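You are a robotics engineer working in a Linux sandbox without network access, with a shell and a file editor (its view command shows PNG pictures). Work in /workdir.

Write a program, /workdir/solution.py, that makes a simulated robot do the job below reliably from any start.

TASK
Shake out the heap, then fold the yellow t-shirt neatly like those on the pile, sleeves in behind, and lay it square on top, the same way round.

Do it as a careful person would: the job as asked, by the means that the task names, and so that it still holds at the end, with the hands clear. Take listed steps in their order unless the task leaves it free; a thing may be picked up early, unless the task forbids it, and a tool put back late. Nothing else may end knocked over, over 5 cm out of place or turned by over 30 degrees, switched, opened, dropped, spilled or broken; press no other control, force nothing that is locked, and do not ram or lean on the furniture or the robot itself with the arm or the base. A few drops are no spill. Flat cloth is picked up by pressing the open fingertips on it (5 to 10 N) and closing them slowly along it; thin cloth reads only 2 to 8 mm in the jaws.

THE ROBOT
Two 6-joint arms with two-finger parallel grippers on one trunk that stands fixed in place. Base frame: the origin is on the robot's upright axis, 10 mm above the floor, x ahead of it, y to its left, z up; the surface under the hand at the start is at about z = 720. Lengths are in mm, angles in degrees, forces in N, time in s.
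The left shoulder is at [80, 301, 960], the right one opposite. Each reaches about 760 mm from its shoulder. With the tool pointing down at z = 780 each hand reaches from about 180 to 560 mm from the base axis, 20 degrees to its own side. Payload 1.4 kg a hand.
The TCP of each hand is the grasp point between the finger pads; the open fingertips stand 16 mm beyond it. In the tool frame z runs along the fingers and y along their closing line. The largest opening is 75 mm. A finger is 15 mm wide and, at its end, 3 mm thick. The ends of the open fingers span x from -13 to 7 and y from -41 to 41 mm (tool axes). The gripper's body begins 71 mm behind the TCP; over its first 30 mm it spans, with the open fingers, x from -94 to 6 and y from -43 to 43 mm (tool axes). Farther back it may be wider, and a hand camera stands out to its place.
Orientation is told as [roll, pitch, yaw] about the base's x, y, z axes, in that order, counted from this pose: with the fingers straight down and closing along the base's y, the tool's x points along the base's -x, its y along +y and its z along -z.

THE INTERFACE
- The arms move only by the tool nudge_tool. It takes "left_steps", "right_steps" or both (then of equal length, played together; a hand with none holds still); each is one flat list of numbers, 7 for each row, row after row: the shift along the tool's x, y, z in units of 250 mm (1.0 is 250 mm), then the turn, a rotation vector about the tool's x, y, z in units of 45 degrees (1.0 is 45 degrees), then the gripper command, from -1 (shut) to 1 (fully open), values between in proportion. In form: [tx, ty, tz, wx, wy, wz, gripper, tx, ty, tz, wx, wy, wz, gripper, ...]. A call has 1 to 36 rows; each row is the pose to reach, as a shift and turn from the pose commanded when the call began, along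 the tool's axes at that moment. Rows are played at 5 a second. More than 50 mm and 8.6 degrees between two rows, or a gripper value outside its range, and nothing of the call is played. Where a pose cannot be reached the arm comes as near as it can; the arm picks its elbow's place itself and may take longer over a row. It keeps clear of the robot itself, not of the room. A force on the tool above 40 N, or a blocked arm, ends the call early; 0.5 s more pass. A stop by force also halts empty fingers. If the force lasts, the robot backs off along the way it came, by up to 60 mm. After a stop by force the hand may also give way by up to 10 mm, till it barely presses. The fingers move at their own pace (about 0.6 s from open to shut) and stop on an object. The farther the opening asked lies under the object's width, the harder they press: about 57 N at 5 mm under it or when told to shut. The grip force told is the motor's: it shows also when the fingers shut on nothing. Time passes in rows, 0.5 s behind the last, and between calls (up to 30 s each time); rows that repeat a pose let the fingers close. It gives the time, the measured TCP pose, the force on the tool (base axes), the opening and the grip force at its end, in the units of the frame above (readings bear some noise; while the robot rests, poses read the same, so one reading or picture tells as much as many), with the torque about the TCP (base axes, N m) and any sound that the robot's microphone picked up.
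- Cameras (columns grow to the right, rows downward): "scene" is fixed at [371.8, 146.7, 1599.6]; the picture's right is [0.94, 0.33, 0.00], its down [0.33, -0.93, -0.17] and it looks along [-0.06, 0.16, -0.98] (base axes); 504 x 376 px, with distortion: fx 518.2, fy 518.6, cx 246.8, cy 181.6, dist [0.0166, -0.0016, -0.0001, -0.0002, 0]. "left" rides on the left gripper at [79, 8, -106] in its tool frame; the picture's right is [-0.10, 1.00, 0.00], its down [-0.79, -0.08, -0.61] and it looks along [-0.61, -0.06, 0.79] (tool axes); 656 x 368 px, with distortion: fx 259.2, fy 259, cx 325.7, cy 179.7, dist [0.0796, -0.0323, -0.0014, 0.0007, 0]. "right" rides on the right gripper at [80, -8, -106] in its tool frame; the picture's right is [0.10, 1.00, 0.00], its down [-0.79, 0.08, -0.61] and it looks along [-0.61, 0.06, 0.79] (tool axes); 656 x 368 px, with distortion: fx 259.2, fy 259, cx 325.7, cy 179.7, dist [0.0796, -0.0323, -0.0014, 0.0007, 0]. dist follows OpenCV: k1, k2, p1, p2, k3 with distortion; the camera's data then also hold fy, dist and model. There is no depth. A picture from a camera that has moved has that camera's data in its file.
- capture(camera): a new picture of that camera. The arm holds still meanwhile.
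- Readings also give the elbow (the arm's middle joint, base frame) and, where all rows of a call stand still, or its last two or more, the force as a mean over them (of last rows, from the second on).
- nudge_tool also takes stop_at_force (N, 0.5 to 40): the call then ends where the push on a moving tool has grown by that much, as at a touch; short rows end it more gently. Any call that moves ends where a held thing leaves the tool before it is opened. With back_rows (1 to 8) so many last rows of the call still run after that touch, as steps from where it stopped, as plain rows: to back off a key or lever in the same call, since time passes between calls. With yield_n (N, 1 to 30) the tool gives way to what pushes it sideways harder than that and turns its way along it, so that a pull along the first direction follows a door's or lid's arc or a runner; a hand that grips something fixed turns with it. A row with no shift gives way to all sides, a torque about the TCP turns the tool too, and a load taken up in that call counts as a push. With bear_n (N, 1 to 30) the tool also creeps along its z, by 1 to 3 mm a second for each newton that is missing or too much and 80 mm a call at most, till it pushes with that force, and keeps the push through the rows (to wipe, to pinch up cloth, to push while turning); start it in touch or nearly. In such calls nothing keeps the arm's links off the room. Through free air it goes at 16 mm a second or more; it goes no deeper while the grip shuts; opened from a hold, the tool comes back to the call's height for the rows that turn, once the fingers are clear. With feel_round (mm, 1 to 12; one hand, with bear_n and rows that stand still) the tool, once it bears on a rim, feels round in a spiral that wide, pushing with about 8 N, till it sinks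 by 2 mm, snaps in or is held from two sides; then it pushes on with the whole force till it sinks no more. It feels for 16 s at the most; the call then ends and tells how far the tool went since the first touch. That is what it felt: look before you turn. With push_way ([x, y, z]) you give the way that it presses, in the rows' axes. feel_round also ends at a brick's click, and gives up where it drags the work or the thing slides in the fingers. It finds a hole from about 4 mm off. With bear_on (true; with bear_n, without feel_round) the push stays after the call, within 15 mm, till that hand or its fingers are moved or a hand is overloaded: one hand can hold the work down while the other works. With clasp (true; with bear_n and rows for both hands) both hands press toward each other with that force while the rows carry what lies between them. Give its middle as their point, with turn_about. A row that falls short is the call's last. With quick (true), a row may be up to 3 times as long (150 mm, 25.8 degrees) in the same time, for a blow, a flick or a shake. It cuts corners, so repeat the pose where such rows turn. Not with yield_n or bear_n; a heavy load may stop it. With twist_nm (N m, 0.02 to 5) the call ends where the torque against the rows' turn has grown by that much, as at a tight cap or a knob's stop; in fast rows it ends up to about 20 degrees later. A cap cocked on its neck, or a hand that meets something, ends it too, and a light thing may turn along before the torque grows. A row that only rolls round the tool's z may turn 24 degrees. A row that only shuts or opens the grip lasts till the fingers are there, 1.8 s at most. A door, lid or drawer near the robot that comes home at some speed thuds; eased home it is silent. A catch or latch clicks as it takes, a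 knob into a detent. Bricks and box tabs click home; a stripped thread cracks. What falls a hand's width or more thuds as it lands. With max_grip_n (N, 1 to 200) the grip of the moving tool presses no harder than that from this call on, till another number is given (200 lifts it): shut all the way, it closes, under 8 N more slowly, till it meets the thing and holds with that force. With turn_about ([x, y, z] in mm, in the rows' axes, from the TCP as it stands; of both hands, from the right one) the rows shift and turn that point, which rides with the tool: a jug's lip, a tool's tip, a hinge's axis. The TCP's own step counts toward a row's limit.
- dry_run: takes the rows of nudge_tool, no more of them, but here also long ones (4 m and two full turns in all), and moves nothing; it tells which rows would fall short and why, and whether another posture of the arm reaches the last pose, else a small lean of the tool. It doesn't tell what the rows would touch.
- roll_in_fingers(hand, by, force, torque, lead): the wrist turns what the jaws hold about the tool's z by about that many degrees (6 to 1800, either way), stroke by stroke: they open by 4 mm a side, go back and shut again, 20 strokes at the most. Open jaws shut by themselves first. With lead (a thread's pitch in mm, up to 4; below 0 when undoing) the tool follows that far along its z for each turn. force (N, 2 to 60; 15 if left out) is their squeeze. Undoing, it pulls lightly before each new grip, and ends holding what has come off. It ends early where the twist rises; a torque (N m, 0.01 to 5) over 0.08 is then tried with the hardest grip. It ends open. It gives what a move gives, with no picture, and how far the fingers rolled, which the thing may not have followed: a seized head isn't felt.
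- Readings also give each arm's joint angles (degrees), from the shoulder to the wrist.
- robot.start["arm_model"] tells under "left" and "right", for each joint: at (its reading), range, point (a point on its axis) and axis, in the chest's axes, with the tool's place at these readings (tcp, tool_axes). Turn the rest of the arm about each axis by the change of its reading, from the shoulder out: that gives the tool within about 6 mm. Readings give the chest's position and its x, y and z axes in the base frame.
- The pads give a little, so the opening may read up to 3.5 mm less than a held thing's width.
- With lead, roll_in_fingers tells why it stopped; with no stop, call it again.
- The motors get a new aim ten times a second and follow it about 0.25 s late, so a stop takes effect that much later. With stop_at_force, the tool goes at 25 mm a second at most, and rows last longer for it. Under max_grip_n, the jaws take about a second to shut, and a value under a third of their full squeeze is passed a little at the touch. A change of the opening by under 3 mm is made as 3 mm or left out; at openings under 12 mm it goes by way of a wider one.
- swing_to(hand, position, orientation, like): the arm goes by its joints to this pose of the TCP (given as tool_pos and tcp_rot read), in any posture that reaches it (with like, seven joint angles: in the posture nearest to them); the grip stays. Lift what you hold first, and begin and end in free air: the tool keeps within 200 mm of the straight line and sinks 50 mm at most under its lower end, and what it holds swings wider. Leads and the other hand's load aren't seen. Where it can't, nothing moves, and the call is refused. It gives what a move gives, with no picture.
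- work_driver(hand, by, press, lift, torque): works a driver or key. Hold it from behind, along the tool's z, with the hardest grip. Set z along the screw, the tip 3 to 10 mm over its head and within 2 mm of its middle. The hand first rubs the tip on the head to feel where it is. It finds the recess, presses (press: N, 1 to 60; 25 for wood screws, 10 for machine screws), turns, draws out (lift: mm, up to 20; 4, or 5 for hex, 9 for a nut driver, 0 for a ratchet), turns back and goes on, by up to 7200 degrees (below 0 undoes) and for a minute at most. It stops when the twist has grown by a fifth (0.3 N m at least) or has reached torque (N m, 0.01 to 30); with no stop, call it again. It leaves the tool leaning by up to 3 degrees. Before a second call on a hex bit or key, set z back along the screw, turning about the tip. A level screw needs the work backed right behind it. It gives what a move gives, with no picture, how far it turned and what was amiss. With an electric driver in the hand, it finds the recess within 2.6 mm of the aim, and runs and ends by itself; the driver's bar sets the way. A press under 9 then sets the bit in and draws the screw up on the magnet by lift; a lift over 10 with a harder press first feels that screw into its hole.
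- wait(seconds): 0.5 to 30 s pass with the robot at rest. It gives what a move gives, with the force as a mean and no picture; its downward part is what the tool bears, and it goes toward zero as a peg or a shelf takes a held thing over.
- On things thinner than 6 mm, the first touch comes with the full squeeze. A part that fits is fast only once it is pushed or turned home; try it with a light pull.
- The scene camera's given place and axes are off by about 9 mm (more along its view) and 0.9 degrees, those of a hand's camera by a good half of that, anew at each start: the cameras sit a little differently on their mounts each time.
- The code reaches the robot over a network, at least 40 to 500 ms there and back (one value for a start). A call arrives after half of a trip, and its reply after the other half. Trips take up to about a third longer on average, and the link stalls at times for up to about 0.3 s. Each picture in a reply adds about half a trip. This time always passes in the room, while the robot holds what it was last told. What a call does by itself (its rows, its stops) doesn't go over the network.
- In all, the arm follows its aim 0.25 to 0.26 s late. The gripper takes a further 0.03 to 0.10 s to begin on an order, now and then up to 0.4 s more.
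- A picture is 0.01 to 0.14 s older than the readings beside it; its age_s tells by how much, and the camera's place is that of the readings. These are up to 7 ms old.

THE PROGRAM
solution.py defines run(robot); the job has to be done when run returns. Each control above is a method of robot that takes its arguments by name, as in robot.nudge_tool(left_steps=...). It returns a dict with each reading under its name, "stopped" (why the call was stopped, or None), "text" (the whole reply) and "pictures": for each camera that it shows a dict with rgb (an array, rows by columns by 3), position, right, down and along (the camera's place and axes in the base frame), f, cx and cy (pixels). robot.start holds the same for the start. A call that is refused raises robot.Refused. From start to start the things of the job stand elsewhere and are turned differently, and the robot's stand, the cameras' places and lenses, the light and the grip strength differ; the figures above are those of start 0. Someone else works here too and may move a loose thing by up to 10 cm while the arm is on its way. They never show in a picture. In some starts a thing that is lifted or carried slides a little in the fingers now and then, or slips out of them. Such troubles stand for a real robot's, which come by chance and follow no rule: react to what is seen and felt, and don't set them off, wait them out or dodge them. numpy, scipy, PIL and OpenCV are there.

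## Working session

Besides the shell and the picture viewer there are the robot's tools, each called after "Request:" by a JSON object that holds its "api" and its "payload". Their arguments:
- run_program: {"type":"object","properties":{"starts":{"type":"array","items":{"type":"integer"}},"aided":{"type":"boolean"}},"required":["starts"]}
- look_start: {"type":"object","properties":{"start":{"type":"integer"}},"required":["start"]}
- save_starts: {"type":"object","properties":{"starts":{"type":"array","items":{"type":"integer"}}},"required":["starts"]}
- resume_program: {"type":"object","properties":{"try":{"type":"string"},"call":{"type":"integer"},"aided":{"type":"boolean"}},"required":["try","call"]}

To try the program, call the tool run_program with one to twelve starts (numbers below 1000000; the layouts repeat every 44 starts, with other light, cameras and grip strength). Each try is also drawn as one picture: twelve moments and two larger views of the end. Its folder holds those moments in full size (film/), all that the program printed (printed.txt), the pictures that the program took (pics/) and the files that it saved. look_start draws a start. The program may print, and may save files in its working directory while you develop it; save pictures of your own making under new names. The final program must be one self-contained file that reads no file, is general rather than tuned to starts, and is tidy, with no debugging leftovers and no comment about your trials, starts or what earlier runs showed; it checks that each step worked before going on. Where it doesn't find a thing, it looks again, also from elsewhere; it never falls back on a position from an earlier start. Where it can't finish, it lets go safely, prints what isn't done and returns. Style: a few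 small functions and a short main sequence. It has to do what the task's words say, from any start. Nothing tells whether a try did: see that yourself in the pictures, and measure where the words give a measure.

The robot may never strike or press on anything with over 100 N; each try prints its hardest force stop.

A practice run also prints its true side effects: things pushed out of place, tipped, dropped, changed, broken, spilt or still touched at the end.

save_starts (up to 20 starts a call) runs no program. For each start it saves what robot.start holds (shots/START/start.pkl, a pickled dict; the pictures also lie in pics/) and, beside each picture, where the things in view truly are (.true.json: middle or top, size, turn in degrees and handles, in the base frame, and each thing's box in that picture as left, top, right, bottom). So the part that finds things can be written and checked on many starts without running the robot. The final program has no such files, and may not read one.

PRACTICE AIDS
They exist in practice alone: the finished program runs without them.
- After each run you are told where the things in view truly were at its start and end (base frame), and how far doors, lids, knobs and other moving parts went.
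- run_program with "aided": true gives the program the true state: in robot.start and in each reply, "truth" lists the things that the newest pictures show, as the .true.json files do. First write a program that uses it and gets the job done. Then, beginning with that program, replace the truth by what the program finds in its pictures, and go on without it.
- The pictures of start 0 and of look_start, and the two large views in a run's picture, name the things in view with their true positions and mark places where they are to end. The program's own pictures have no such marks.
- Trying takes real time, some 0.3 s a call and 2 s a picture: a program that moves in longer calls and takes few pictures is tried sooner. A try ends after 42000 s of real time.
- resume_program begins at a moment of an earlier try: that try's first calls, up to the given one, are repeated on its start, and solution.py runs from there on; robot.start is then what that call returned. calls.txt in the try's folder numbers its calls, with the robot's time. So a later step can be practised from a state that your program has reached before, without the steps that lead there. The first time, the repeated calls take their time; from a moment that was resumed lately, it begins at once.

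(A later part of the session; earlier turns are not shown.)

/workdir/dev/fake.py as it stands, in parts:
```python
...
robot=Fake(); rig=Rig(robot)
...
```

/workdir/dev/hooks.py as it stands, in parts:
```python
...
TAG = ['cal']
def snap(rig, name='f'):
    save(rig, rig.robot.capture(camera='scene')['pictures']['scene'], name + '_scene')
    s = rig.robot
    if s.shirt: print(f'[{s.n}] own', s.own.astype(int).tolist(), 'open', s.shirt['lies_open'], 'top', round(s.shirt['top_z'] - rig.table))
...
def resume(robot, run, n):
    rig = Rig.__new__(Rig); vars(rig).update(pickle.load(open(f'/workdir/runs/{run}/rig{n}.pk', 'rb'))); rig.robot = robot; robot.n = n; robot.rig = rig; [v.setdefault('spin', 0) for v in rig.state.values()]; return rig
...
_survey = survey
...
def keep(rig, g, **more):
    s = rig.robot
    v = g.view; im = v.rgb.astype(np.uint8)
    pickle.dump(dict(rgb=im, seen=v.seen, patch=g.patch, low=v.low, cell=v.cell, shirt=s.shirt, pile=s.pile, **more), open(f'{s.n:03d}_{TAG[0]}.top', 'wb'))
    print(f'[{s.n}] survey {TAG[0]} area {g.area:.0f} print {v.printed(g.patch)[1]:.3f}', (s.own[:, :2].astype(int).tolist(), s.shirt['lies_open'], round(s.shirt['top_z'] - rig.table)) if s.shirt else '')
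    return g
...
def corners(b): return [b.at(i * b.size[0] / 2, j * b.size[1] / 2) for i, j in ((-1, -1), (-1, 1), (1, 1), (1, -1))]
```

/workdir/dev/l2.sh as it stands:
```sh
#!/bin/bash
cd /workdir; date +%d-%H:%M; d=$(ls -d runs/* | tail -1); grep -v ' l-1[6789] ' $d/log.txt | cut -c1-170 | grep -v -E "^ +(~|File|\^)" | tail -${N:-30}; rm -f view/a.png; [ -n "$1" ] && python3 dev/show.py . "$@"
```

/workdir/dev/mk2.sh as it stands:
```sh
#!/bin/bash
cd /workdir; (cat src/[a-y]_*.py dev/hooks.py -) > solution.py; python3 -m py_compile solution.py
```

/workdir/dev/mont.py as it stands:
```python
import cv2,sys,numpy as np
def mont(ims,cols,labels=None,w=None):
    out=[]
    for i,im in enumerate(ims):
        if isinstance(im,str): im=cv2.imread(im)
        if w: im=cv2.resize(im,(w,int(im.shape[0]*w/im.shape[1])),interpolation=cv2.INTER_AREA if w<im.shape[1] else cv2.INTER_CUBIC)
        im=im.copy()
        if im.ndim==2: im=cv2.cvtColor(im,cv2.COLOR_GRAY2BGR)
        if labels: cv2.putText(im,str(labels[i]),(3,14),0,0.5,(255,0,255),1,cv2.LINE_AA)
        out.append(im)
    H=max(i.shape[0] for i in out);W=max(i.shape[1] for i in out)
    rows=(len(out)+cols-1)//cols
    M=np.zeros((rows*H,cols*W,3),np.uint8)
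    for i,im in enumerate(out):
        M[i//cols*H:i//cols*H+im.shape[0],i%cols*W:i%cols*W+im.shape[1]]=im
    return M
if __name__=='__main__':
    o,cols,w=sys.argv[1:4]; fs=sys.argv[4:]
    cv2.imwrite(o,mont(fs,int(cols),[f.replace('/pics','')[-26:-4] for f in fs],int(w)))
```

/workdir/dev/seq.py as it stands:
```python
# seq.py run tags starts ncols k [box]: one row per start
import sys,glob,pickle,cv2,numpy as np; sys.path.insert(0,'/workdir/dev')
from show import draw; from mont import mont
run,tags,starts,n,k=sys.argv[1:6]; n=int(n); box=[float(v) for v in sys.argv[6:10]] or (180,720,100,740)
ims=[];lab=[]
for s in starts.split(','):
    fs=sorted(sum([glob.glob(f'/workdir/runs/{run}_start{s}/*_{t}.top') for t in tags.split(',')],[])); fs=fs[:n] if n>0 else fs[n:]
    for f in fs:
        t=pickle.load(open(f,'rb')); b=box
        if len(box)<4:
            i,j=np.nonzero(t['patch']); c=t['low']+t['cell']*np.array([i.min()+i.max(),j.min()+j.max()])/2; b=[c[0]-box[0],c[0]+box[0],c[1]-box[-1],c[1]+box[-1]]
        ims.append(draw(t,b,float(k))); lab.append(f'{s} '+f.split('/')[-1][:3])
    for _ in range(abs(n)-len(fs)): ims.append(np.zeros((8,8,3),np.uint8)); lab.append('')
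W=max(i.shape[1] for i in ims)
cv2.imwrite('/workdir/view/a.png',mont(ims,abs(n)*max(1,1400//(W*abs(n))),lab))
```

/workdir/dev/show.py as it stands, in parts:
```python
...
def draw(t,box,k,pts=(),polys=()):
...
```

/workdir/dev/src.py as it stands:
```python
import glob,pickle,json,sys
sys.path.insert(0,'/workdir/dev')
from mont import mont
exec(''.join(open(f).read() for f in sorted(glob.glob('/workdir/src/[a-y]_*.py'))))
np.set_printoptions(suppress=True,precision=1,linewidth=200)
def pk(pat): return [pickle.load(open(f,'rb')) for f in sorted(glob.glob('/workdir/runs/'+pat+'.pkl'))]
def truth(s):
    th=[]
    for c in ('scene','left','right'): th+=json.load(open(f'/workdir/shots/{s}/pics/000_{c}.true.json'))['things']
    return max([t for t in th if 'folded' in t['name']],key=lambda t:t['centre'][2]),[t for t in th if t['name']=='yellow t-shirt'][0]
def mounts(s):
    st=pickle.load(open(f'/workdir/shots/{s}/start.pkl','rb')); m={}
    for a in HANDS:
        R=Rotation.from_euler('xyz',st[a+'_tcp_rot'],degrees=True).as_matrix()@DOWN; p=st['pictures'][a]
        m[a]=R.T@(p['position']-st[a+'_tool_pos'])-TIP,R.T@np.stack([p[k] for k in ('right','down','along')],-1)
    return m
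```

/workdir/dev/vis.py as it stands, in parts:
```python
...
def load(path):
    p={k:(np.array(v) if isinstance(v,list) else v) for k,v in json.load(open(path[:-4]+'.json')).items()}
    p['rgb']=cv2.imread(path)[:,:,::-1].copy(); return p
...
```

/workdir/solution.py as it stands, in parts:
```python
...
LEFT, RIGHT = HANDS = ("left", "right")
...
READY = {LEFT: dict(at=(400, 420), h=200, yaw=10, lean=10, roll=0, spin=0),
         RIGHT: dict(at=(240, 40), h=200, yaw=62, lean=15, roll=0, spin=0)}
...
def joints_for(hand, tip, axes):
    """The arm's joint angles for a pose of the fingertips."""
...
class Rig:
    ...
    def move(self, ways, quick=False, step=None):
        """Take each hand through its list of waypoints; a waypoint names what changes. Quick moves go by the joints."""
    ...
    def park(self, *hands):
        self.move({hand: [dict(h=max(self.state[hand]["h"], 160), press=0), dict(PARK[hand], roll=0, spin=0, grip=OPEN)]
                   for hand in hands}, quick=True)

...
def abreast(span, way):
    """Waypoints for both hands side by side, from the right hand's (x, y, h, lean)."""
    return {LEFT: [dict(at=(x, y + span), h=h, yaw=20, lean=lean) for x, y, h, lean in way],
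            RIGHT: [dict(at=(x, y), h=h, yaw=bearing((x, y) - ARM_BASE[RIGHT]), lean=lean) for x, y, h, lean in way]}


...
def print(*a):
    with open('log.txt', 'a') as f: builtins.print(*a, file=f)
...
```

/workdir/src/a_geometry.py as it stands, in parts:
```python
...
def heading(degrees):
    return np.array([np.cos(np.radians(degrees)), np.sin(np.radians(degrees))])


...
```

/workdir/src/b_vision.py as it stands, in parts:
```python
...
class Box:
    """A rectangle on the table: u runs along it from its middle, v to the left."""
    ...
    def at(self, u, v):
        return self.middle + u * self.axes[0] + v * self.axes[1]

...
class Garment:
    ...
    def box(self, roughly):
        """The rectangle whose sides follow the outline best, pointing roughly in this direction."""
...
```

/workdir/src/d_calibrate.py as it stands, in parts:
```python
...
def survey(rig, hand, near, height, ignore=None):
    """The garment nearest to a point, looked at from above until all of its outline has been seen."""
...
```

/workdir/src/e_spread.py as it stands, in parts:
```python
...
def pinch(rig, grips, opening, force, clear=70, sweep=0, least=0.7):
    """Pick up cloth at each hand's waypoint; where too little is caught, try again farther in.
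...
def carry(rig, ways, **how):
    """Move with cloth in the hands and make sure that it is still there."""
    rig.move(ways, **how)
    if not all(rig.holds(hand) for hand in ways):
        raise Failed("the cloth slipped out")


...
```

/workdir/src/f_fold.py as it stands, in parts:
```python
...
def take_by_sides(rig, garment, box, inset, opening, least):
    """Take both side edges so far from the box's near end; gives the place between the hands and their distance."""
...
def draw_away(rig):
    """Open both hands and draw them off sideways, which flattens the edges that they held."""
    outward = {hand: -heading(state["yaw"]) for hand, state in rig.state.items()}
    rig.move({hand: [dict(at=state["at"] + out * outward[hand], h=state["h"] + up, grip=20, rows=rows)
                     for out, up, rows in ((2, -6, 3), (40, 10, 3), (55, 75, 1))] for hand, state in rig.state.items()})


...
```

View /workdir/view/a.png

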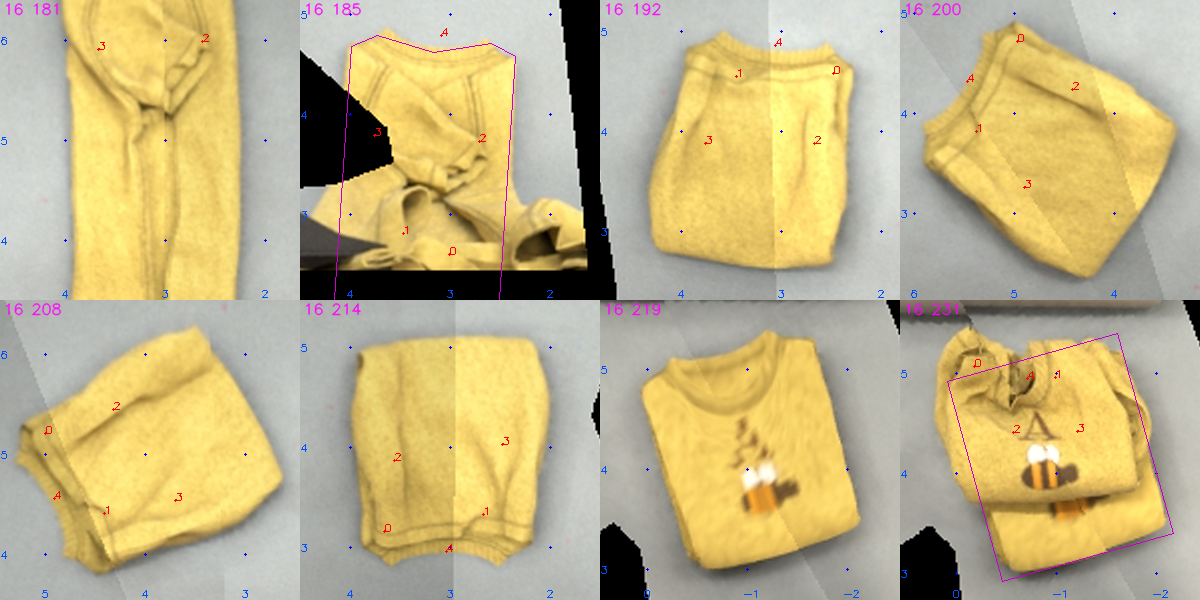

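View /workdir/runs/059_start16/film.png

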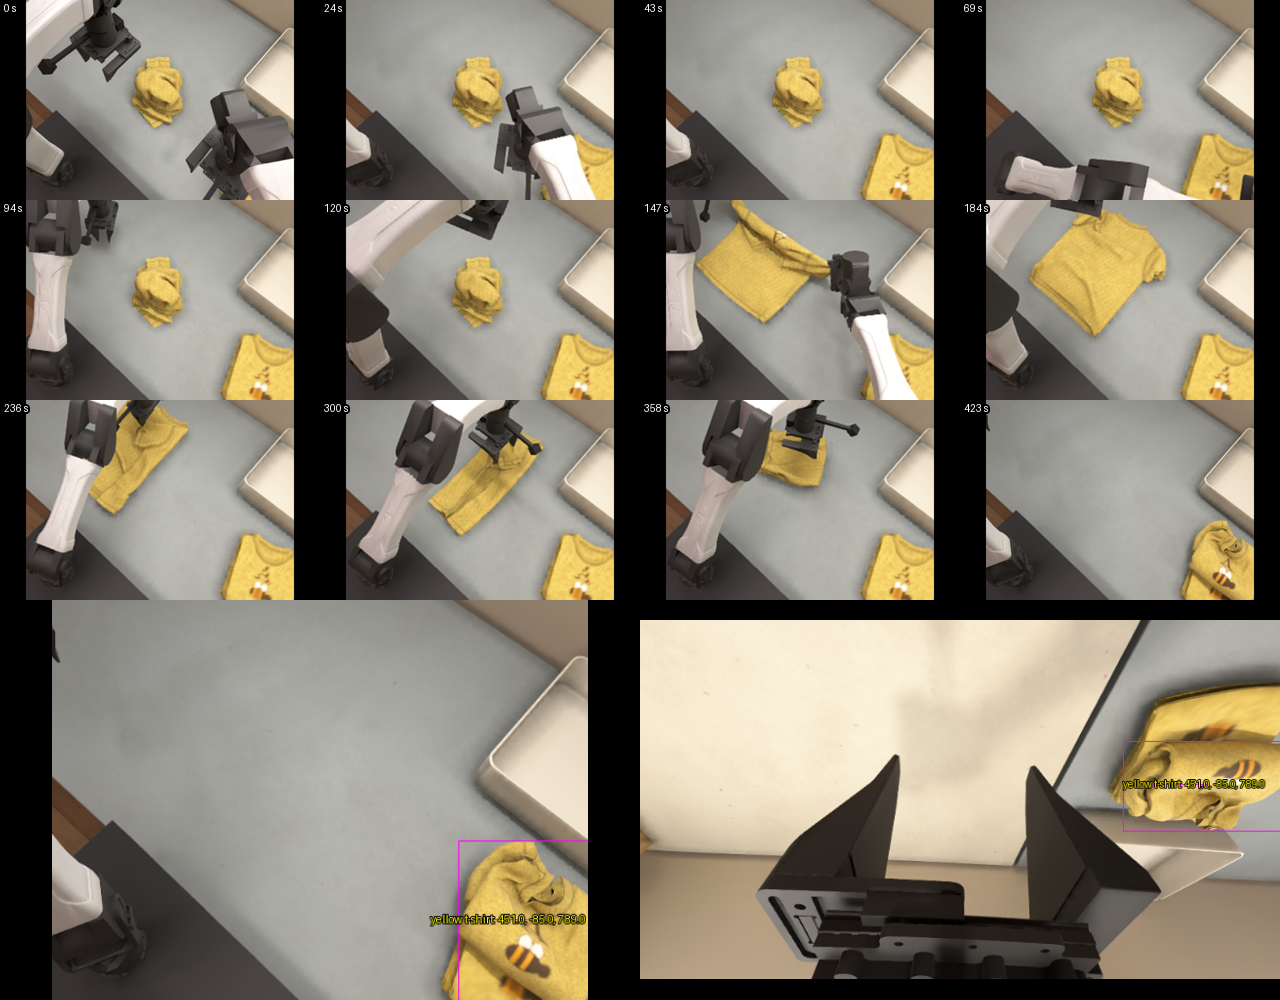

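```bash
cd /workdir
for s in 0 2 3 4 7 8 11 12 13 16 17 18; do echo "== $s: $(grep -h -E 'survey spread' runs/059_start$s/log.txt | awk '{printf "%s/%s ", int($5/1000), $7}')"; grep -h -E "afresh|Failed:" runs/059_start$s/log.txt | cut -c1-90 | head -2; done; for s in $(ls -d runs/035_* | sed 's/.*start//'); do echo "035 $s: $(grep -h -E 'survey' runs/035_start$s/log.txt | grep -v cal | awk '{printf "%s/%s ", int($5/1000), $7}')"; done; grep -A12 "CHECKPOINT across" runs/059_start2/log.txt | cut -c1-150 | head -8
```

```text
== 0: 29/0.009 105/0.133 115/0.081 106/0.000 95/0.000 
<run_path>.Failed: the shirt could not be spread out
== 2: 29/0.000 102/0.002 133/0.000 
<run_path>.Failed: the cloth was not caught
== 3: 29/0.000 105/0.153 134/0.311 75/0.000 75/0.000 67/0.000 
starting afresh: left hand out of reach, approached as far as the arm can
<run_path>.Failed: the shirt could not be spread out
== 4: 29/0.000 110/0.320 64/0.000 64/0.000 57/0.000 56/0.000 
starting afresh: left hand out of reach, approached as far as the arm can
<run_path>.Failed: the shirt could not be spread out
== 7: 29/0.000 103/0.015 113/0.000 105/0.000 92/0.004 
<run_path>.Failed: the shirt could not be spread out
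== 8: 29/0.000 103/0.121 36/0.000 
starting afresh: [513. 266.] is out of the right hand's reach
starting afresh: stopped in row 5 (left hand): the arm was blocked (arm near the other arm
== 11: 29/0.000 102/0.165 62/0.027 91/0.005 87/0.000 70/0.193 
<run_path>.Failed: the shirt could not be spread out
== 12: 29/0.000 31/0.000 99/0.017 92/0.008 123/0.000 
<run_path>.Failed: the shirt could not be spread out
== 13: 29/0.000 33/0.000 98/0.019 96/0.000 28/0.000 
starting afresh: [515. 266.] is out of the right hand's reach
starting afresh: stopped in row 2 (left hand): the arm was blocked (hand on the other arm)
== 16: 29/0.000 102/0.000 130/0.004 
== 17: 29/0.000 104/0.143 131/0.320 68/0.000 68/0.000 53/0.000 
starting afresh: left hand out of reach, approached as far as the arm can
starting afresh: left hand out of reach, approached as far as the arm can
== 18: 29/0.000 103/0.000 
starting afresh: [515. 266.] is out of the right hand's reach
<run_path>.Failed: [515. 266.] is out of the right hand's reach
035 0: 28/0.020 105/0.016 131/0.075 64/0.015 64/0.016 64/0.015 64/0.015 46/0.013 46/0.014 47/0.015 46/0.014 47/0.014 47/0.014 
035 1: 29/0.058 106/0.062 62/0.051 91/0.048 90/0.040 134/0.056 83/0.055 113/0.041 130/0.076 77/0.036 77/0.042 58/0.041 61/0.038 51/0.031 64/0.041 
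035 11: 28/0.008 105/0.065 63/0.006 98/0.009 139/0.007 
035 12: 28/0.025 99/0.027 139/0.017 
035 13: 29/0.019 38/0.011 101/0.015 141/0.011 
035 16: 28/0.017 106/0.024 129/0.023 126/0.016 129/0.023 126/0.023 128/0.017 86/0.019 80/0.026 87/0.021 
035 18: 29/0.008 101/0.013 140/0.008 
035 2: 29/0.021 106/0.014 144/0.016 
035 3: 29/0.029 102/0.025 138/0.080 71/0.018 71/0.020 71/0.024 71/0.041 71/0.019 71/0.022 71/0.032 71/0.036 71/0.023 71/0.021 
035 7: 29/0.010 103/0.011 143/0.011 
035 8: 28/0.011 100/0.069 56/0.010 91/0.017 102/0.007 86/0.008 115/0.074 74/0.009 95/0.008 95/0.009 95/0.009 96/0.009 96/0.025 96/0.009 
035 9: 29/0.014 103/0.016 137/0.009 
CHECKPOINT across 185
[186 t=303 w=1120] L [310 387  48] l-0 e[ 1  4 -2] g67.5 R [307 242  43] l1 e[ -3  -7 -12] g65.0 
[187 t=307 w=1158] L [307 369   9] l-1 e[-2 -3 -3] g4.5 R [311 259   9] l-0 e[ 1 -1 -3] g2.0 
[188 t=312 w=1205] R [310 265   6] l0 e[ 0 -3 -6] g2.2 
[189 t=316 w=1251] R [311 274   9] l-0 e[ 1 -2 -4] g2.2 
Traceback (most recent call last):
  File "solution.py", line 877, in run
    try: main(Spy(robot))
```

```bash
cd /workdir && cat > dev/nth.py <<'E'
# nth.py run tag index(es) ncols k [box|half]: the n-th survey of every start
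import sys,glob,pickle,cv2,numpy as np; sys.path.insert(0,'/workdir/dev')
from show import draw; from mont import mont
runs,tags,idx,n,k=sys.argv[1:6]; box=[float(v) for v in sys.argv[6:10]] or (180,720,100,740)
ims=[];lab=[]
for d in sorted(sum([glob.glob(f'/workdir/runs/{r}' + ('' if '_' in r else '_start*')) for r in runs.split(',')],[]),key=lambda d:(d.split('_')[0],int(d.split('start')[1]))):
    fs=sorted(sum([glob.glob(f'{d}/*_{t}.top') for t in tags.split(',')],[]))
    for i in map(int,idx.split(',')):
        if not -len(fs)<=i<len(fs): continue
        f=fs[i]; t=pickle.load(open(f,'rb')); b=box
        if len(box)<4:
            i,j=np.nonzero(t['patch']); c=t['low']+t['cell']*np.array([i.min()+i.max(),j.min()+j.max()])/2; b=[c[0]-box[0],c[0]+box[0],c[1]-box[-1],c[1]+box[-1]]
        ims.append(draw(t,b,float(k))); lab.append((d.split('/')[-1][:3]+'_' if ',' in runs else '')+d.split('start')[1]+' '+f.split('/')[-1][:3])
cv2.imwrite('/workdir/view/a.png',mont(ims,int(n),lab))
E
python3 dev/nth.py 059 spread 1 4 1.8 200 620 130 750
```

```text
(no output)
```

View /workdir/view/a.png

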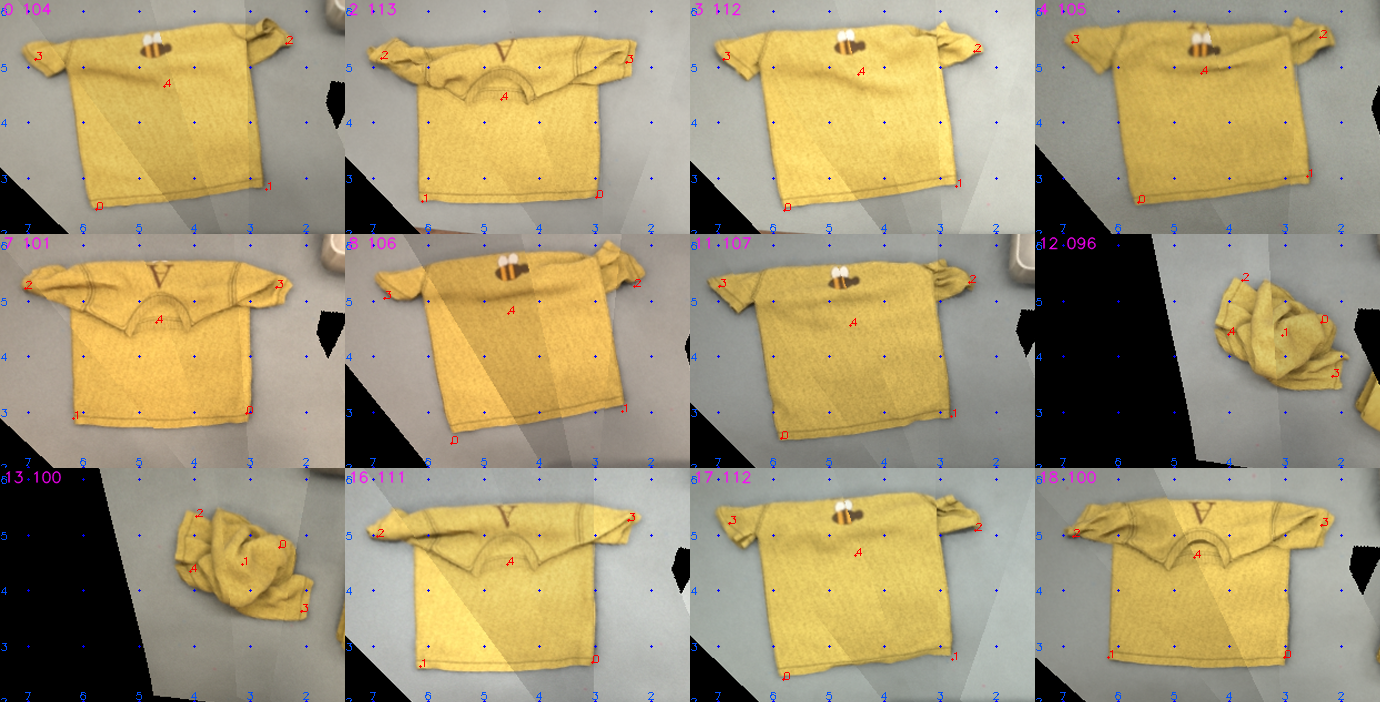

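```bash
cd /workdir && ls runs/035_start2/*.top; python3 dev/nth.py 035_start2,035_start7,035_start9,035_start16,035_start18,059_start0,059_start2,059_start3,059_start7,059_start16 spread,f 2 5 2.0 200 740 180 700; for r in 035_start7 059_start7; do grep -A9 "^opened True" runs/$r/log.txt | head -7 | cut -c1-150; done; sed -n '112,115p' runs/035_start7/calls.txt | cut -c1-200; sed -n '104,107p' runs/059_start7/calls.txt | cut -c1-200
```

```text
runs/035_start2/061_cal.top
runs/035_start2/070_cal.top
runs/035_start2/097_sp.top
runs/035_start2/115_sp.top
runs/035_start2/133_sp.top
opened True 274 89
[106 t=140 w=329] L [301 589  46] l0 e[ 1 -1  1] g36.0 R [297 317  52] l41 e[3 1 0] g36.0 
[107 t=144 w=368] L [298 587   7] l-1 e[-1 -3 -3] g2.6 R [296 318  14] l41 e[ 2  2 -2] g2.6 
[108 t=148 w=424] L [263 546 496] l75 e[ 3 -3 -4] g2.6 R [261 273 490] l79 e[  1   3 -10] g2.6 
[109 t=150 w=458] L [271 559  17] l28 e[ 3 -2  3] g2.3 R [267 288  26] l32 e[-1  6 11] g2.6 
[110 t=152 w=475] L [247 556  73] l28 e[-1 -5 -2] g34.8 R [249 282  76] l32 e[1 0 0] g34.5 
[111 t=155 w=476] R [ 298 -484  242] l11 e[ 9 -4  0] g74.5 
opened True 276 91
[102 t=142 w=339] L [297 597  45] l0 e[ 1 -1  0] g36.2 R [303 322  47] l44 e[ 3  0 -5] g36.0 
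[103 t=147 w=373] L [296 596   9] l-0 e[ 1 -2 -3] g3.2 R [302 325  15] l44 e[ 2  3 -4] g2.9 
[104 t=151 w=412] L [258 540 497] l75 e[-2 -7 -3] g3.2 R [261 267 487] l78 e[  1   1 -13] g2.9 
[105 t=154 w=456] L [277 546  13] l22 e[-1 -1 -1] g3.2 R [285 272  23] l29 e[7 6 9] g2.9 
[106 t=156 w=473] L [259 548  72] l22 e[ 1  1 -2] g35.1 R [258 264  67] l28 e[ 1 -2 -8] g34.8 
[107 t=159 w=475] R [ 290 -481  237] l10 e[ 0 -1 -4] g74.5 
112 156.8 s nudge_tool
113 157.2 s capture
114 158.8 s nudge_tool
115 159.1 s capture
104 151.0 s nudge_tool
105 154.1 s nudge_tool
106 156.2 s nudge_tool
107 159.4 s nudge_tool
```

View /workdir/view/a.png

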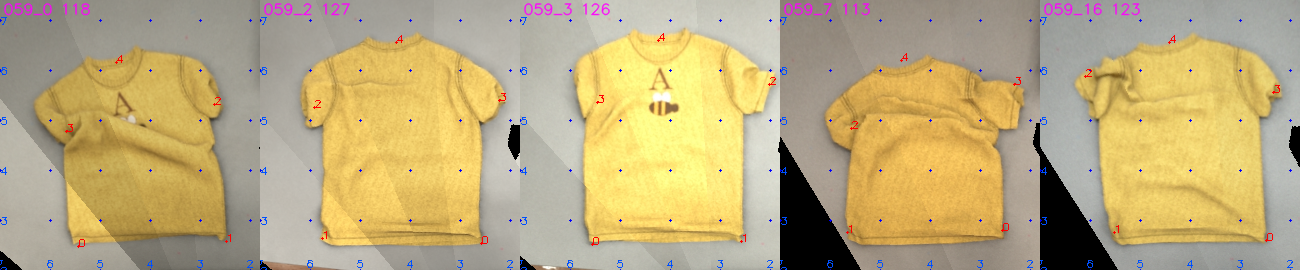

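```bash
cd /workdir && sed -n '108,109p' runs/035_start7/calls.txt; grep -n "def rows_to" -A26 runs/035_start7/solution.py; python3 dev/fake.py <<'E'
hands=snap=checkpoint=lambda *a:0
rig.park(LEFT,RIGHT)
span=280
rig.move({h:[READY[h]] for h in HANDS},quick=True)
_p=rig.play
def play(rows,quick):
    for k in range(len(rows[LEFT])):
        builtins.print(*[f"{h[0]} {(rows[h][k][0]-[0,0,730]).round()} {joints_for(h,*rows[h][k][:2]).round()}" for h in rows])
    _p(rows,quick)
import builtins
rig.move(abreast(span, [(370, 266, 250, 50), (260, 266, 490, 75)]))
rig.play=play
rig.move(abreast(span, [(x, 266, h, lean) for x, h, lean in (
        (388, 480, 80), (513, 485, 85), (515, 490, 85), (510, 361, 75), (478, 233, 60), (432, 123, 45), (365, 54, 35),
        (300, 20, 30), (278, 10, 28))]), quick=True, step=145)
E
```

```text
108 147.7 s nudge_tool
109 150.5 s nudge_tool
296:    def rows_to(self, goals, step, turn, least):
297-        """As few commands as take the hands to their goals without too long a step."""
298-        for count in range(least, 100):
299-            rows = {hand: self.way_to(hand, goal, count) for hand, goal in goals.items()}
300-            if all(length(a[0] - b[0]) < step and Rotation.from_matrix(a[1].T @ b[1]).magnitude() < np.radians(turn)
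301-                   for hand, poses in rows.items() for a, b in zip([self.planned[hand]] + poses, poses)):
302-                return rows
303-        raise Failed("there is no smooth way for the arm")
304-
305-    def move(self, ways, quick=False, step=None):
306-        """Take each hand through its list of waypoints; a waypoint names what changes."""
307-        step = step or (110 if quick else 45)
308-        rows = {hand: [] for hand in ways}
309-        before, self.planned = dict(self.state), dict(self.command)
310-        try:
311-            for points in zip(*ways.values()):
312-                goals = {hand: {key: np.asarray(point.get(key, value), float) for key, value in self.state[hand].items()}
313-                         for hand, point in zip(ways, points)}
314-                least = max(point.get("rows", 1) for point in points)
315-                for hand, poses in self.rows_to(goals, points[0].get("step", step), 24 if quick else 8, least).items():
316-                    rows[hand] += poses
317-                    self.planned[hand] = poses[-1][:2]
318-                self.state.update(goals)
319-        except Failed:
320-            self.state = before
321-            raise
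322-        for first in range(0, len(rows[hand]), 36):
rows 7 gap 193@0 camh 328 camx 999 l [227. 635. 967.] lean -0..10 r [ 284. -480.  987.] lean -0..10
rows 6 gap 174@5 camh 299 camx 999 l [394. 419. 947.] lean 10..10 r [237.  34. 947.] lean 10..15
rows 14 gap 108@13 camh 273 camx 999 l [ 245.  540. 1231.] lean 16..75 r [ 255.  251. 1231.] lean 20..75
l [388. 546. 490.] [ 48. -17.  85.  33. -28.  -5.] r [388. 266. 490.] [60. 39. 20. 37. -0. -0.]
l [513. 546. 495.] [ 33.   1.  75.  20. -13.  -1.] r [513. 266. 495.] [51. 51. 21.  4.  0.  0.]
l [515. 546. 500.] [ 33.   1.  73.  21. -13.  -1.] r [515. 266. 500.] [51. 52. 21.  1. -0. -0.]
l [516. 549. 435.] [ 33.   1.  83.  16. -13.  -2.] r [516. 271. 435.] [51. 53. 21. 13. -0. -0.]
l [510. 546. 371.] [ 33.   2.  92.  12. -12.  -3.] r [510. 266. 371.] [52. 54. 21. 24.  0. -0.]
l [478. 546. 242.] [ 35.   7. 103.  11. -13.  -7.] r [478. 266. 242.] [54. 59. 23. 35.  0.  0.]
l [432. 546. 130.] [ 37.  16. 109.  12. -12. -12.] r [432. 266. 130.] [57. 69. 19. 45.  0.  0.]
l [365. 546.  60.] [ 43.  20. 116.  11. -13. -19.] r [365. 266.  60.] [62. 72. 24. 47. -0. -0.]
l [300. 546.  25.] [ 52.  22. 121.  13. -19. -37.] r [300. 266.  25.] [67. 73. 25. 51.  0. -0.]
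l [278. 546.  15.] [ 54.  23. 123.  13. -19. -40.] r [278. 266.  15.] [69. 74. 26. 52. -0. -0.]
rows 10 gap 169@9 camh 84 camx 231 l [268. 544. 757.] lean 28..85 r [274. 257. 757.] lean 28..87
```

```bash
cd /workdir && python3 dev/seq.py 059 sides,near 2 6 2.2 220 720 190 700; cp view/a.png view/b.png; python3 dev/nth.py 035_start2,035_start7,035_start9,035_start16,035_start18,035_start0 sp 2 6 2.2 220 720 160 670; python3 -c "
import cv2,numpy as np
a=cv2.imread('view/a.png');b=cv2.imread('view/b.png'); w=min(a.shape[1],b.shape[1]); cv2.imwrite('view/a.png',np.vstack([b[:,:w],a[:,:w]]))"; grep -B7 -m1 "afresh" runs/059_start4/log.txt | cut -c1-220
```

```text
[108 t=176 w=537] L [357 204  16] l1 e[ 2 -1  3] g3.1 
[109 t=178 w=565] L [354 206  73] l-0 e[-1  1 -1] g35.1 
[110 t=180 w=570] L [469 303 344] l-18 e[ 1 -1 -3] g74.6 
[112 t=182 w=572] L [450 177 347] l-18 e[ 0 -1  0] g74.6 
[114 t=185 w=574] L [391 544 346] l-18 e[ 2  0 -1] g74.6 
[115] survey spread area 64080 print 0.000 ([[221, 484], [296, 252], [557, 236], [345, 215], [457, 395]], 0.43, 43)
[116 t=189 w=577] L [532 284 155] l20 e[-24  60 106] g37.7 R [311 184 155] l25 e[-15 -24 107] g36.9  left hand out of reach, approached as far as the arm can: row 11 (row 11: the arm would meet the other arm; short by 8.
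starting afresh: left hand out of reach, approached as far as the arm can
```

View /workdir/view/a.png

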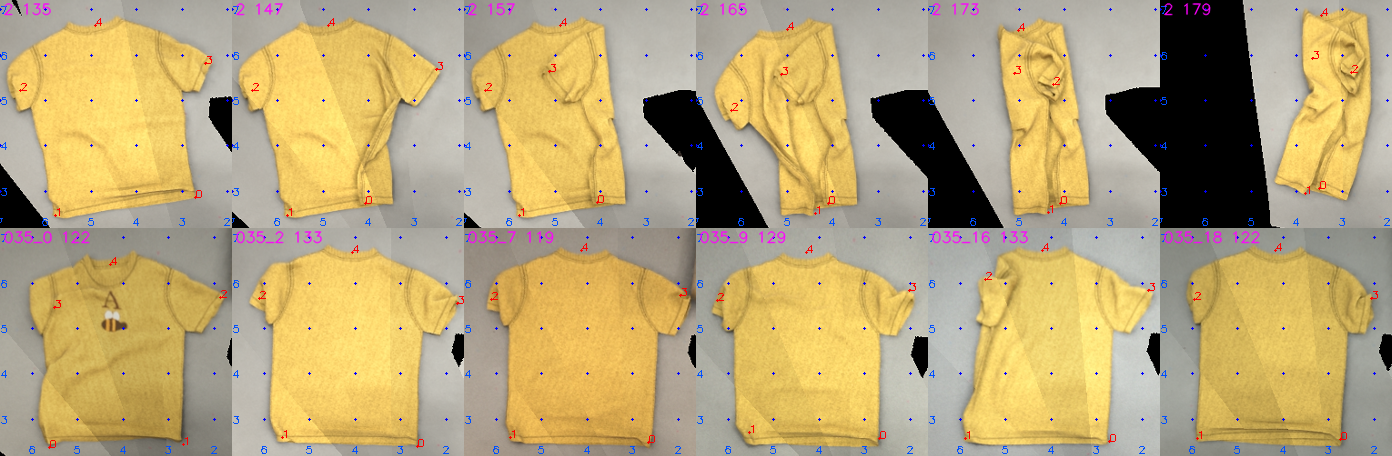

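```bash
cd /workdir && ls runs/056_start7/*.png | tr '\n' ' '; python3 -c "
import cv2,numpy as np,json,glob
a=cv2.imread('runs/059_start16/224_lay_left.png'); b=cv2.imread(sorted(glob.glob('runs/056_start7/*_right.png'))[-1])
cv2.imwrite('view/a.png',np.hstack([a,b]))
d=json.load(open('runs/059_start16/224_lay_left.json')); print(d['shirt'],d['zt'],d['position'],d['along'])"
```

```text
runs/056_start7/223_cal_left.png runs/056_start7/225_cal_left.png runs/056_start7/229_h.hands.png runs/056_start7/232_up_scene.png runs/056_start7/234_h.hands.png runs/056_start7/239_sd_right.png runs/056_start7/241_sd_right.png runs/056_start7/999.hand.png runs/056_start7/film.png {'name': 'yellow t-shirt', 'centre': [339.0, -122.0, 919.0], 'corners': [[319.0, -214.0, 916.0], [371.0, -212.0, 870.0], [375.0, -28.0, 863.0], [329.0, -20.0, 933.0]], 'top_z': 1029.0, 'own_corners': [[309.0, -73.0, 998.0], [335.0, -157.0, 978.0], [356.0, -74.0, 906.0], [349.0, -164.0, 909.0]], 'lies_open': 0.1, 'neck': [279.0, -123.0, 973.0]} 728.1380494288944 [230.62872066565296, -42.8691555416326, 1118.3500442555817] [0.5532148100760568, -0.1757173659458187, -0.8142660506355246]
```

View /workdir/view/a.png

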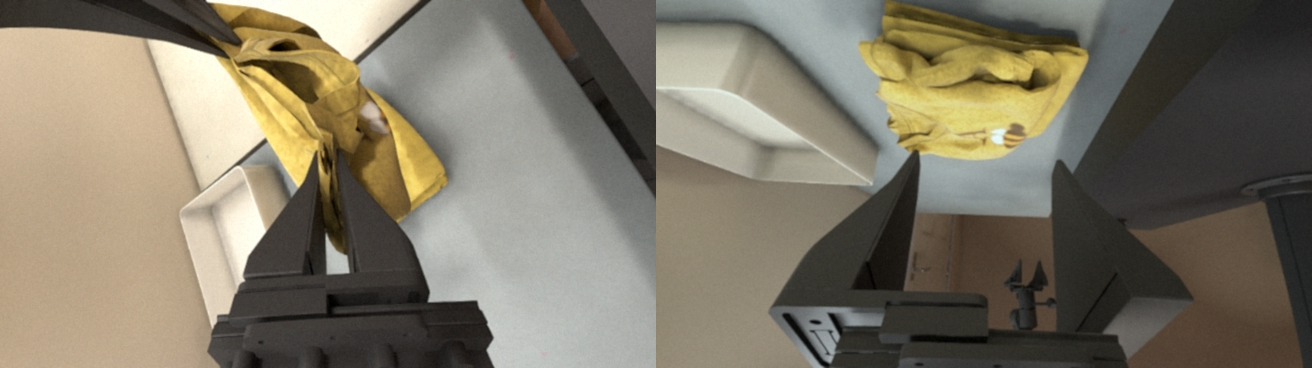

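```bash
cd /workdir
cat > /tmp/e.py <<'E'
def astride(box, span, way, wound=180):
    return {hand: [dict(at=box.at(u, side * span / 2), h=h, yaw=box.direction - 90 * side, lean=lean, roll=0,
                        spin=side * (flip - 90) + wound * (side > 0)) for u, h, lean, flip in way] for hand, side in ((LEFT, 1), (RIGHT, -1))}
def flip_and_lay(rig, held, span, size, pile, top):
    hang = size - 25
    span += 8
    carry(rig, astride(held, span, [(15, 70, 35, 35), (20, 150, 45, 65), (0, hang + 40, 50, 90)]), step=26)
    foot = Box((285, 365), -40)
    carry(rig, astride(foot, span, [(-5, hang + 35, 50, 110)]), step=26)
    snap(rig); hands(rig, [LEFT])
    way = [(0.08, 1, 115), (0.28, 0.88, 125), (0.57, 0.62, 145), (0.84, 0.33, 170), (1, 0.18, 180), (1.1, 0.15, 180)]
    carry(rig, astride(foot, span, [(u * hang, h * hang, 45, flip) for u, h, flip in way]), step=26)
    st = rig.state[LEFT]; out = -heading(st['yaw']); held = Box(foot.at(1.1 * hang, 0), foot.direction)
    rig.move({LEFT: [dict(at=st["at"] + o * out, h=st["h"] + up, grip=20, rows=rows, lean=l) for o, up, rows, l in ((2, -6, 3, 45), (40, 10, 3, 25), (55, 75, 1, 10))]})
    grip = dict(astride(held, span - 8, [(0, 0, 8, 180)], 0)[LEFT][0]); grip['inward'] = grip['yaw']
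    rig.move({LEFT: [dict(READY[LEFT])]}, quick=True)
    try: survey(rig, LEFT, held.middle, 15, pile)
    except Failed: pass
    pinch(rig, {LEFT: grip}, 72, 4, 130, 8, 4.5)
    foot = Box(pile.at(pile.size[0] / 2 - size, 0), pile.direction)
    carry(rig, astride(held, span, [(-15, 70, 45, 160), (-60, 150, 55, 130), (-90, top + hang + 35, 60, 110)], 0), step=26)
    carry(rig, astride(foot, span, [(10, top + hang + 35, 60, 110), (0, top + hang + 10, 60, 110)], 0), step=26)
    snap(rig); hands(rig, [LEFT])
    way = [(0.05, 0.95, 115), (0.24, 0.82, 125), (0.53, 0.58, 145), (0.8, 0.32, 170), (0.93, 0.18, 180), (1, 0.13, 180)]
    carry(rig, astride(foot, span, [(u * hang, top + h * hang, 60, flip) for u, h, flip in way], 0), step=22)
    snap(rig)
    draw_away(rig)
E
python3 dev/fake.py <<E
hands=snap=checkpoint=survey=lambda *a:0
$(cat /tmp/e.py)
rig.park(LEFT,RIGHT)
held=Box((318,303),1)
pinch(rig,{hand: dict(point, inward=point["yaw"]) for hand, (point,) in astride(held, 110, [(0, 0, 8, 0)]).items()},72,4,130,8)
flip_and_lay(rig,held,110,213,Box((416,-104),15,(210,178)),39)
E
```

```text
rows 7 gap 193@0 camh 328 camx 999 l [227. 635. 967.] lean -0..10 r [ 284. -480.  987.] lean -0..10
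rows 12 gap 75@11 camh 171 camx 235 l [314. 368. 796.] lean -0..10 r [322. 236. 800.] lean 1..15
rows 17 gap 66@16 camh 87 camx 232 l [314. 360. 758.] lean -1..0 r [322. 243. 757.] lean 1..2
rows 18 gap 83@0 camh 137 camx 238 l [315. 370. 979.] lean -45..-1 r [319. 230. 974.] lean 2..50
rows 9 gap 7@8 camh 249 camx 999 l [320. 413. 971.] lean -38..-11 r [233. 313. 968.] lean 46..50
rows 18 gap 18@0 camh 114 camx 176 l [489. 281. 773.] lean -20..-3 r [396. 180. 770.] lean 0..43
rows 8 gap 115@0 camh 139 camx 466 l [520. 319. 851.] lean -6..-3
rows 5 gap 165@1 camh 261 camx 447 l [394. 419. 947.] lean -6..10
rows 5 gap 113@4 camh 171 camx 432 l [483. 284. 796.] lean 0..10
rows 17 gap 102@13 camh 111 camx 422 l [478. 278. 758.] lean -1..0Traceback (most recent call last):
  File "/workdir/dev/fake.py", line 31, in <module>
    if __name__=='__main__': exec(sys.stdin.read())
                             ~~~~^^^^^^^^^^^^^^^^^^
  File "<string>", line 32, in <module>
  File "<string>", line 22, in flip_and_lay
  File "<string>", line 565, in carry
  File "<string>", line 336, in move
  File "<string>", line 323, in way_to
Failed: [412. 335.] is out of the left hand's reach
```

```bash
cd /workdir && sed -i 's/Box((285, 365), -40)/Box((290, 345), -25)/; s/\[(-15, 70, 45, 160), (-60, 150, 55, 130), (-90, top + hang + 35, 60, 110)\]/[(-25, 70, 30, 160), (-70, 150, 40, 130), (-120, top + hang + 35, 50, 110)]/' /tmp/e.py; python3 dev/fake.py <<E
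hands=snap=checkpoint=survey=lambda *a:0
$(cat /tmp/e.py)
robot.verbose=0
rig.park(LEFT,RIGHT)
held=Box((318,303),1)
pinch(rig,{hand: dict(point, inward=point["yaw"]) for hand, (point,) in astride(held, 110, [(0, 0, 8, 0)]).items()},72,4,130,8)
flip_and_lay(rig,held,110,213,Box((416,-104),15,(210,178)),39)
E
dev/mk2.sh <<E
$(cat /tmp/e.py)
def main(robot):
    rig = resume(robot, '059_start16', 214); pile = Box(*rig.pb); top = rig.ph; TAG[0]='x'
    shirt = survey(rig, LEFT, np.array([420, 340]), 15, pile); packet = shirt.box(0)
    held, span = take_by_sides(rig, shirt, packet, 25, 72, 4.5)
    flip_and_lay(rig, held, span, packet.size[0], pile, top); rig.park(LEFT)
    keep(rig, _survey(rig, RIGHT, pile.middle, top + 22), polys=[corners(pile)])
E
```

```text
(no output)
```

Request:
{"api": "resume_program", "payload": {"try": "059_start16", "call": 214, "aided": true}}

```text
start 16: the program ran to its end; ended at 451 s after 34 calls; force stops 0; side effects: none; picture: runs/060_start16/film.png
truly, at the start (base frame, mm): yellow t-shirt middle [422.0, 298.0, 760.0], its own corners (two of the hem, then the upper outer ends) [[428.0, 219.0, 730.0], [418.0, 291.0, 730.0], [519.0, 350.0, 729.0], [346.0, 242.0, 729.0]], the middle of its top edge [442.0, 383.0, 733.0], 20% lying open; folded yellow t-shirt middle [425.0, -104.0, 759.0], turned -74.0 degrees; folded yellow t-shirt middle [435.0, -91.0, 738.0], turned -76.0 degrees
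truly, at the end (base frame, mm): yellow t-shirt middle [421.0, -94.0, 787.0], its own corners (two of the hem, then the upper outer ends) [[499.0, -9.0, 783.0], [496.0, -115.0, 786.0], [402.0, -68.0, 775.0], [385.0, -113.0, 791.0]], the middle of its top edge [510.0, -58.0, 781.0], 26% lying open; folded yellow t-shirt middle [425.0, -104.0, 759.0], turned -74.0 degrees; folded yellow t-shirt middle [435.0, -91.0, 738.0], turned -76.0 degrees
```

```bash
cd /workdir && dev/l2.sh x,h 4 1.0 150
```

```text
04-06:36
[220] survey x area 39116 print 0.000 ([[316, 366], [333, 267], [387, 356], [403, 248], [296, 304]], 0.27, 51)
[221 t=388 w=8] L [317 371  49] l-0 e[ 0  3 -1] g71.6 R [318 236  47] l2 e[-1 -2 -7] g71.6 
[222 t=392 w=44] L [316 356  10] l-1 e[-1 -4 -2] g8.6 R [320 251  12] l0 e[1 5 0] g6.5 
[223 t=396 w=110] L [315 353 240] l-44 e[ -3 -11   4] g7.9 R [317 257 242] l53 e[-2 15  6] g6.1 
[224 t=399 w=138] L [302 385 233] l-21 e[ -9 -18   7] g7.9 R [267 301 244] l52 e[ 7  8 13] g6.1 
[225] own [[307, 384, 979], [269, 324, 956], [309, 408, 905], [265, 325, 886], [276, 343, 971]] open 0.1 top 270
[227 t=404 w=210] L [495 298  36] l-10 e[ -9 -15   6] g7.9 R [458 212  42] l2 e[ 6 10 15] g6.1 
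[228 t=406 w=244] L [529 364 106] l-5 e[1 2 0] g19.8 
[229 t=408 w=264] L [403 418 201] l10 e[ 3 -2 -1] g19.8 
[233] survey x area 33068 print 0.337 ([[525, 295], [457, 232], [439, 334], [385, 258], [489, 243]], 0.23, 66)
[234 t=416 w=345] L [507 317  45] l-0 e[ 1  0 -5] g72.0 
[235 t=420 w=395] L [498 304   9] l-1 e[-4 -5 -3] g7.9 
[236 t=425 w=456] L [390 356 258] l2 e[-5 -8 -4] g7.9 R [347 258 268] l49 e[ 4  6 -2] g6.1 
[237 t=433 w=555] L [304 -74 262] l59 e[ 2 -2  4] g7.6 R [ 332 -188  258] l56 e[-2  2  1] g6.1 
[238 t=434 w=566] L [299 -76 250] l60 e[ 2 -3  5] g7.6 R [ 328 -189  248] l54 e[-2  2  3] g5.8 
[239] own [[309, -76, 999], [318, -167, 968], [307, -88, 886], [298, -136, 870], [310, -111, 988]] open 0.1 top 282
[241 t=440 w=635] L [480 -24  66] l2 e[ 1 -1  3] g7.2 R [ 513 -138   66] l3 e[2 2 3] g5.8 
[242] own [[502, -11, 799], [496, -114, 791], [402, -68, 775], [386, -112, 792], [511, -59, 793]] open 0.25 top 92
[243 t=443 w=674] L [465  30 143] l1 e[ 1  0 -4] g20.2 R [ 526 -193  144] l0 e[ 0  1 -2] g19.8 
[244 t=446 w=680] L [231 636 220] l10 e[ 1 -4 -2] g74.9 
[248] survey x area 39840 print 0.281 ([[499, -9], [496, -115], [402, -68], [385, -113], [510, -58]], 0.26, 86)
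```

View /workdir/view/a.png

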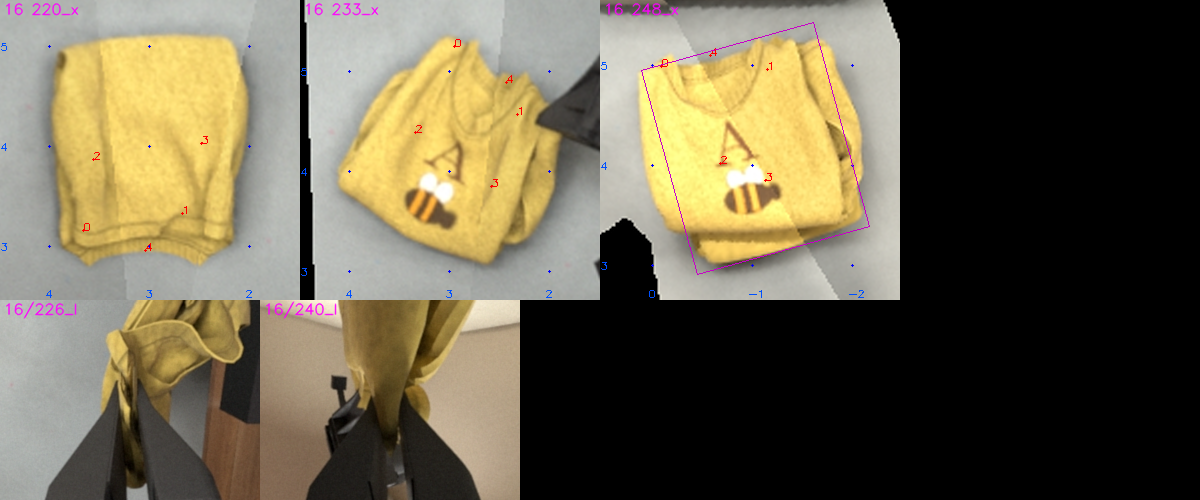

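```bash
cd /workdir && python3 - <<'E'
import pickle,glob,numpy as np,json
for f in sorted(glob.glob('runs/060_start16/*.top'))+sorted(glob.glob('runs/059_start16/1[3-9]*.top'))[::2]+sorted(glob.glob('runs/056_start7/*.top')):
    t=pickle.load(open(f,'rb')); s=t['shirt']; c=np.array(s['corners']); print(f[5:],np.linalg.norm(c[1]-c[0]).round(),np.linalg.norm(c[2]-c[1]).round(),s['centre'],s['top_z'])
print(t['pile'])
for n in (0,1,2,3):
    for x in json.load(open(glob.glob(f'shots/{n}/pics/*scene*.true.json')[0])):
        if 'folded' in x['name']: print(n,{k:v for k,v in x.items() if k not in('box','name')})
E
```

```text
060_start16/220_x.top 169.0 204.0 [411.0, 301.0, 742.0] 779.0
060_start16/233_x.top 167.0 151.0 [415.0, 294.0, 748.0] 794.0
060_start16/248_x.top 190.0 177.0 [421.0, -94.0, 787.0] 814.0
059_start16/131_sides.top 294.0 361.0 [484.0, 442.0, 733.0] 758.0
059_start16/153_sides.top 215.0 402.0 [482.0, 474.0, 734.0] 756.0
059_start16/169_sides.top 154.0 412.0 [480.0, 445.0, 737.0] 767.0
059_start16/181_near.top 156.0 421.0 [503.0, 310.0, 736.0] 766.0
059_start16/192_across.top 197.0 167.0 [372.0, 325.0, 743.0] 782.0
056_start7/225_cal.top 200.0 192.0 [406.0, 306.0, 753.0] 782.0
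056_start7/239_sd.top 184.0 148.0 [330.0, -66.0, 798.0] 827.0
{'name': 'folded yellow t-shirt', 'centre': [319.0, -70.0, 771.0], 'size': [189.0, 229.0, 21.0], 'yaw': -103.0, 'tilt': 0, 'foot_top_z': [760.0, 781.0]}Traceback (most recent call last):
  File "<stdin>", line 7, in <module>
TypeError: string indices must be integers, not 'str'
```

```bash
cd /workdir
dev/mk2.sh <<E
def main(robot):
    rig = resume(robot, '059_start16', 214); pile = Box(*rig.pb); top = rig.ph; TAG[0]='x'
    shirt = survey(rig, LEFT, np.array([420, 340]), 15, pile); packet = shirt.box(0)
    held, span = take_by_sides(rig, shirt, packet, 100, 72, 4.5)
    carry(rig, astride(held, span - 20, [(0, 60, 20, 0)]), step=15); snap(rig); print(robot.shirt['corners']); hands(rig, [LEFT])
    carry(rig, astride(held, span - 20, [(0, 130, 20, 0)]), step=20); snap(rig); print(robot.shirt['corners']); hands(rig, [LEFT])
    carry(rig, astride(held, span, [(0, 10, 20, 0)]), step=20); snap(rig)
    draw_away(rig); rig.park(RIGHT)
    survey(rig, LEFT, np.array([420, 340]), 15, pile)
E
```

```text
(no output)
```

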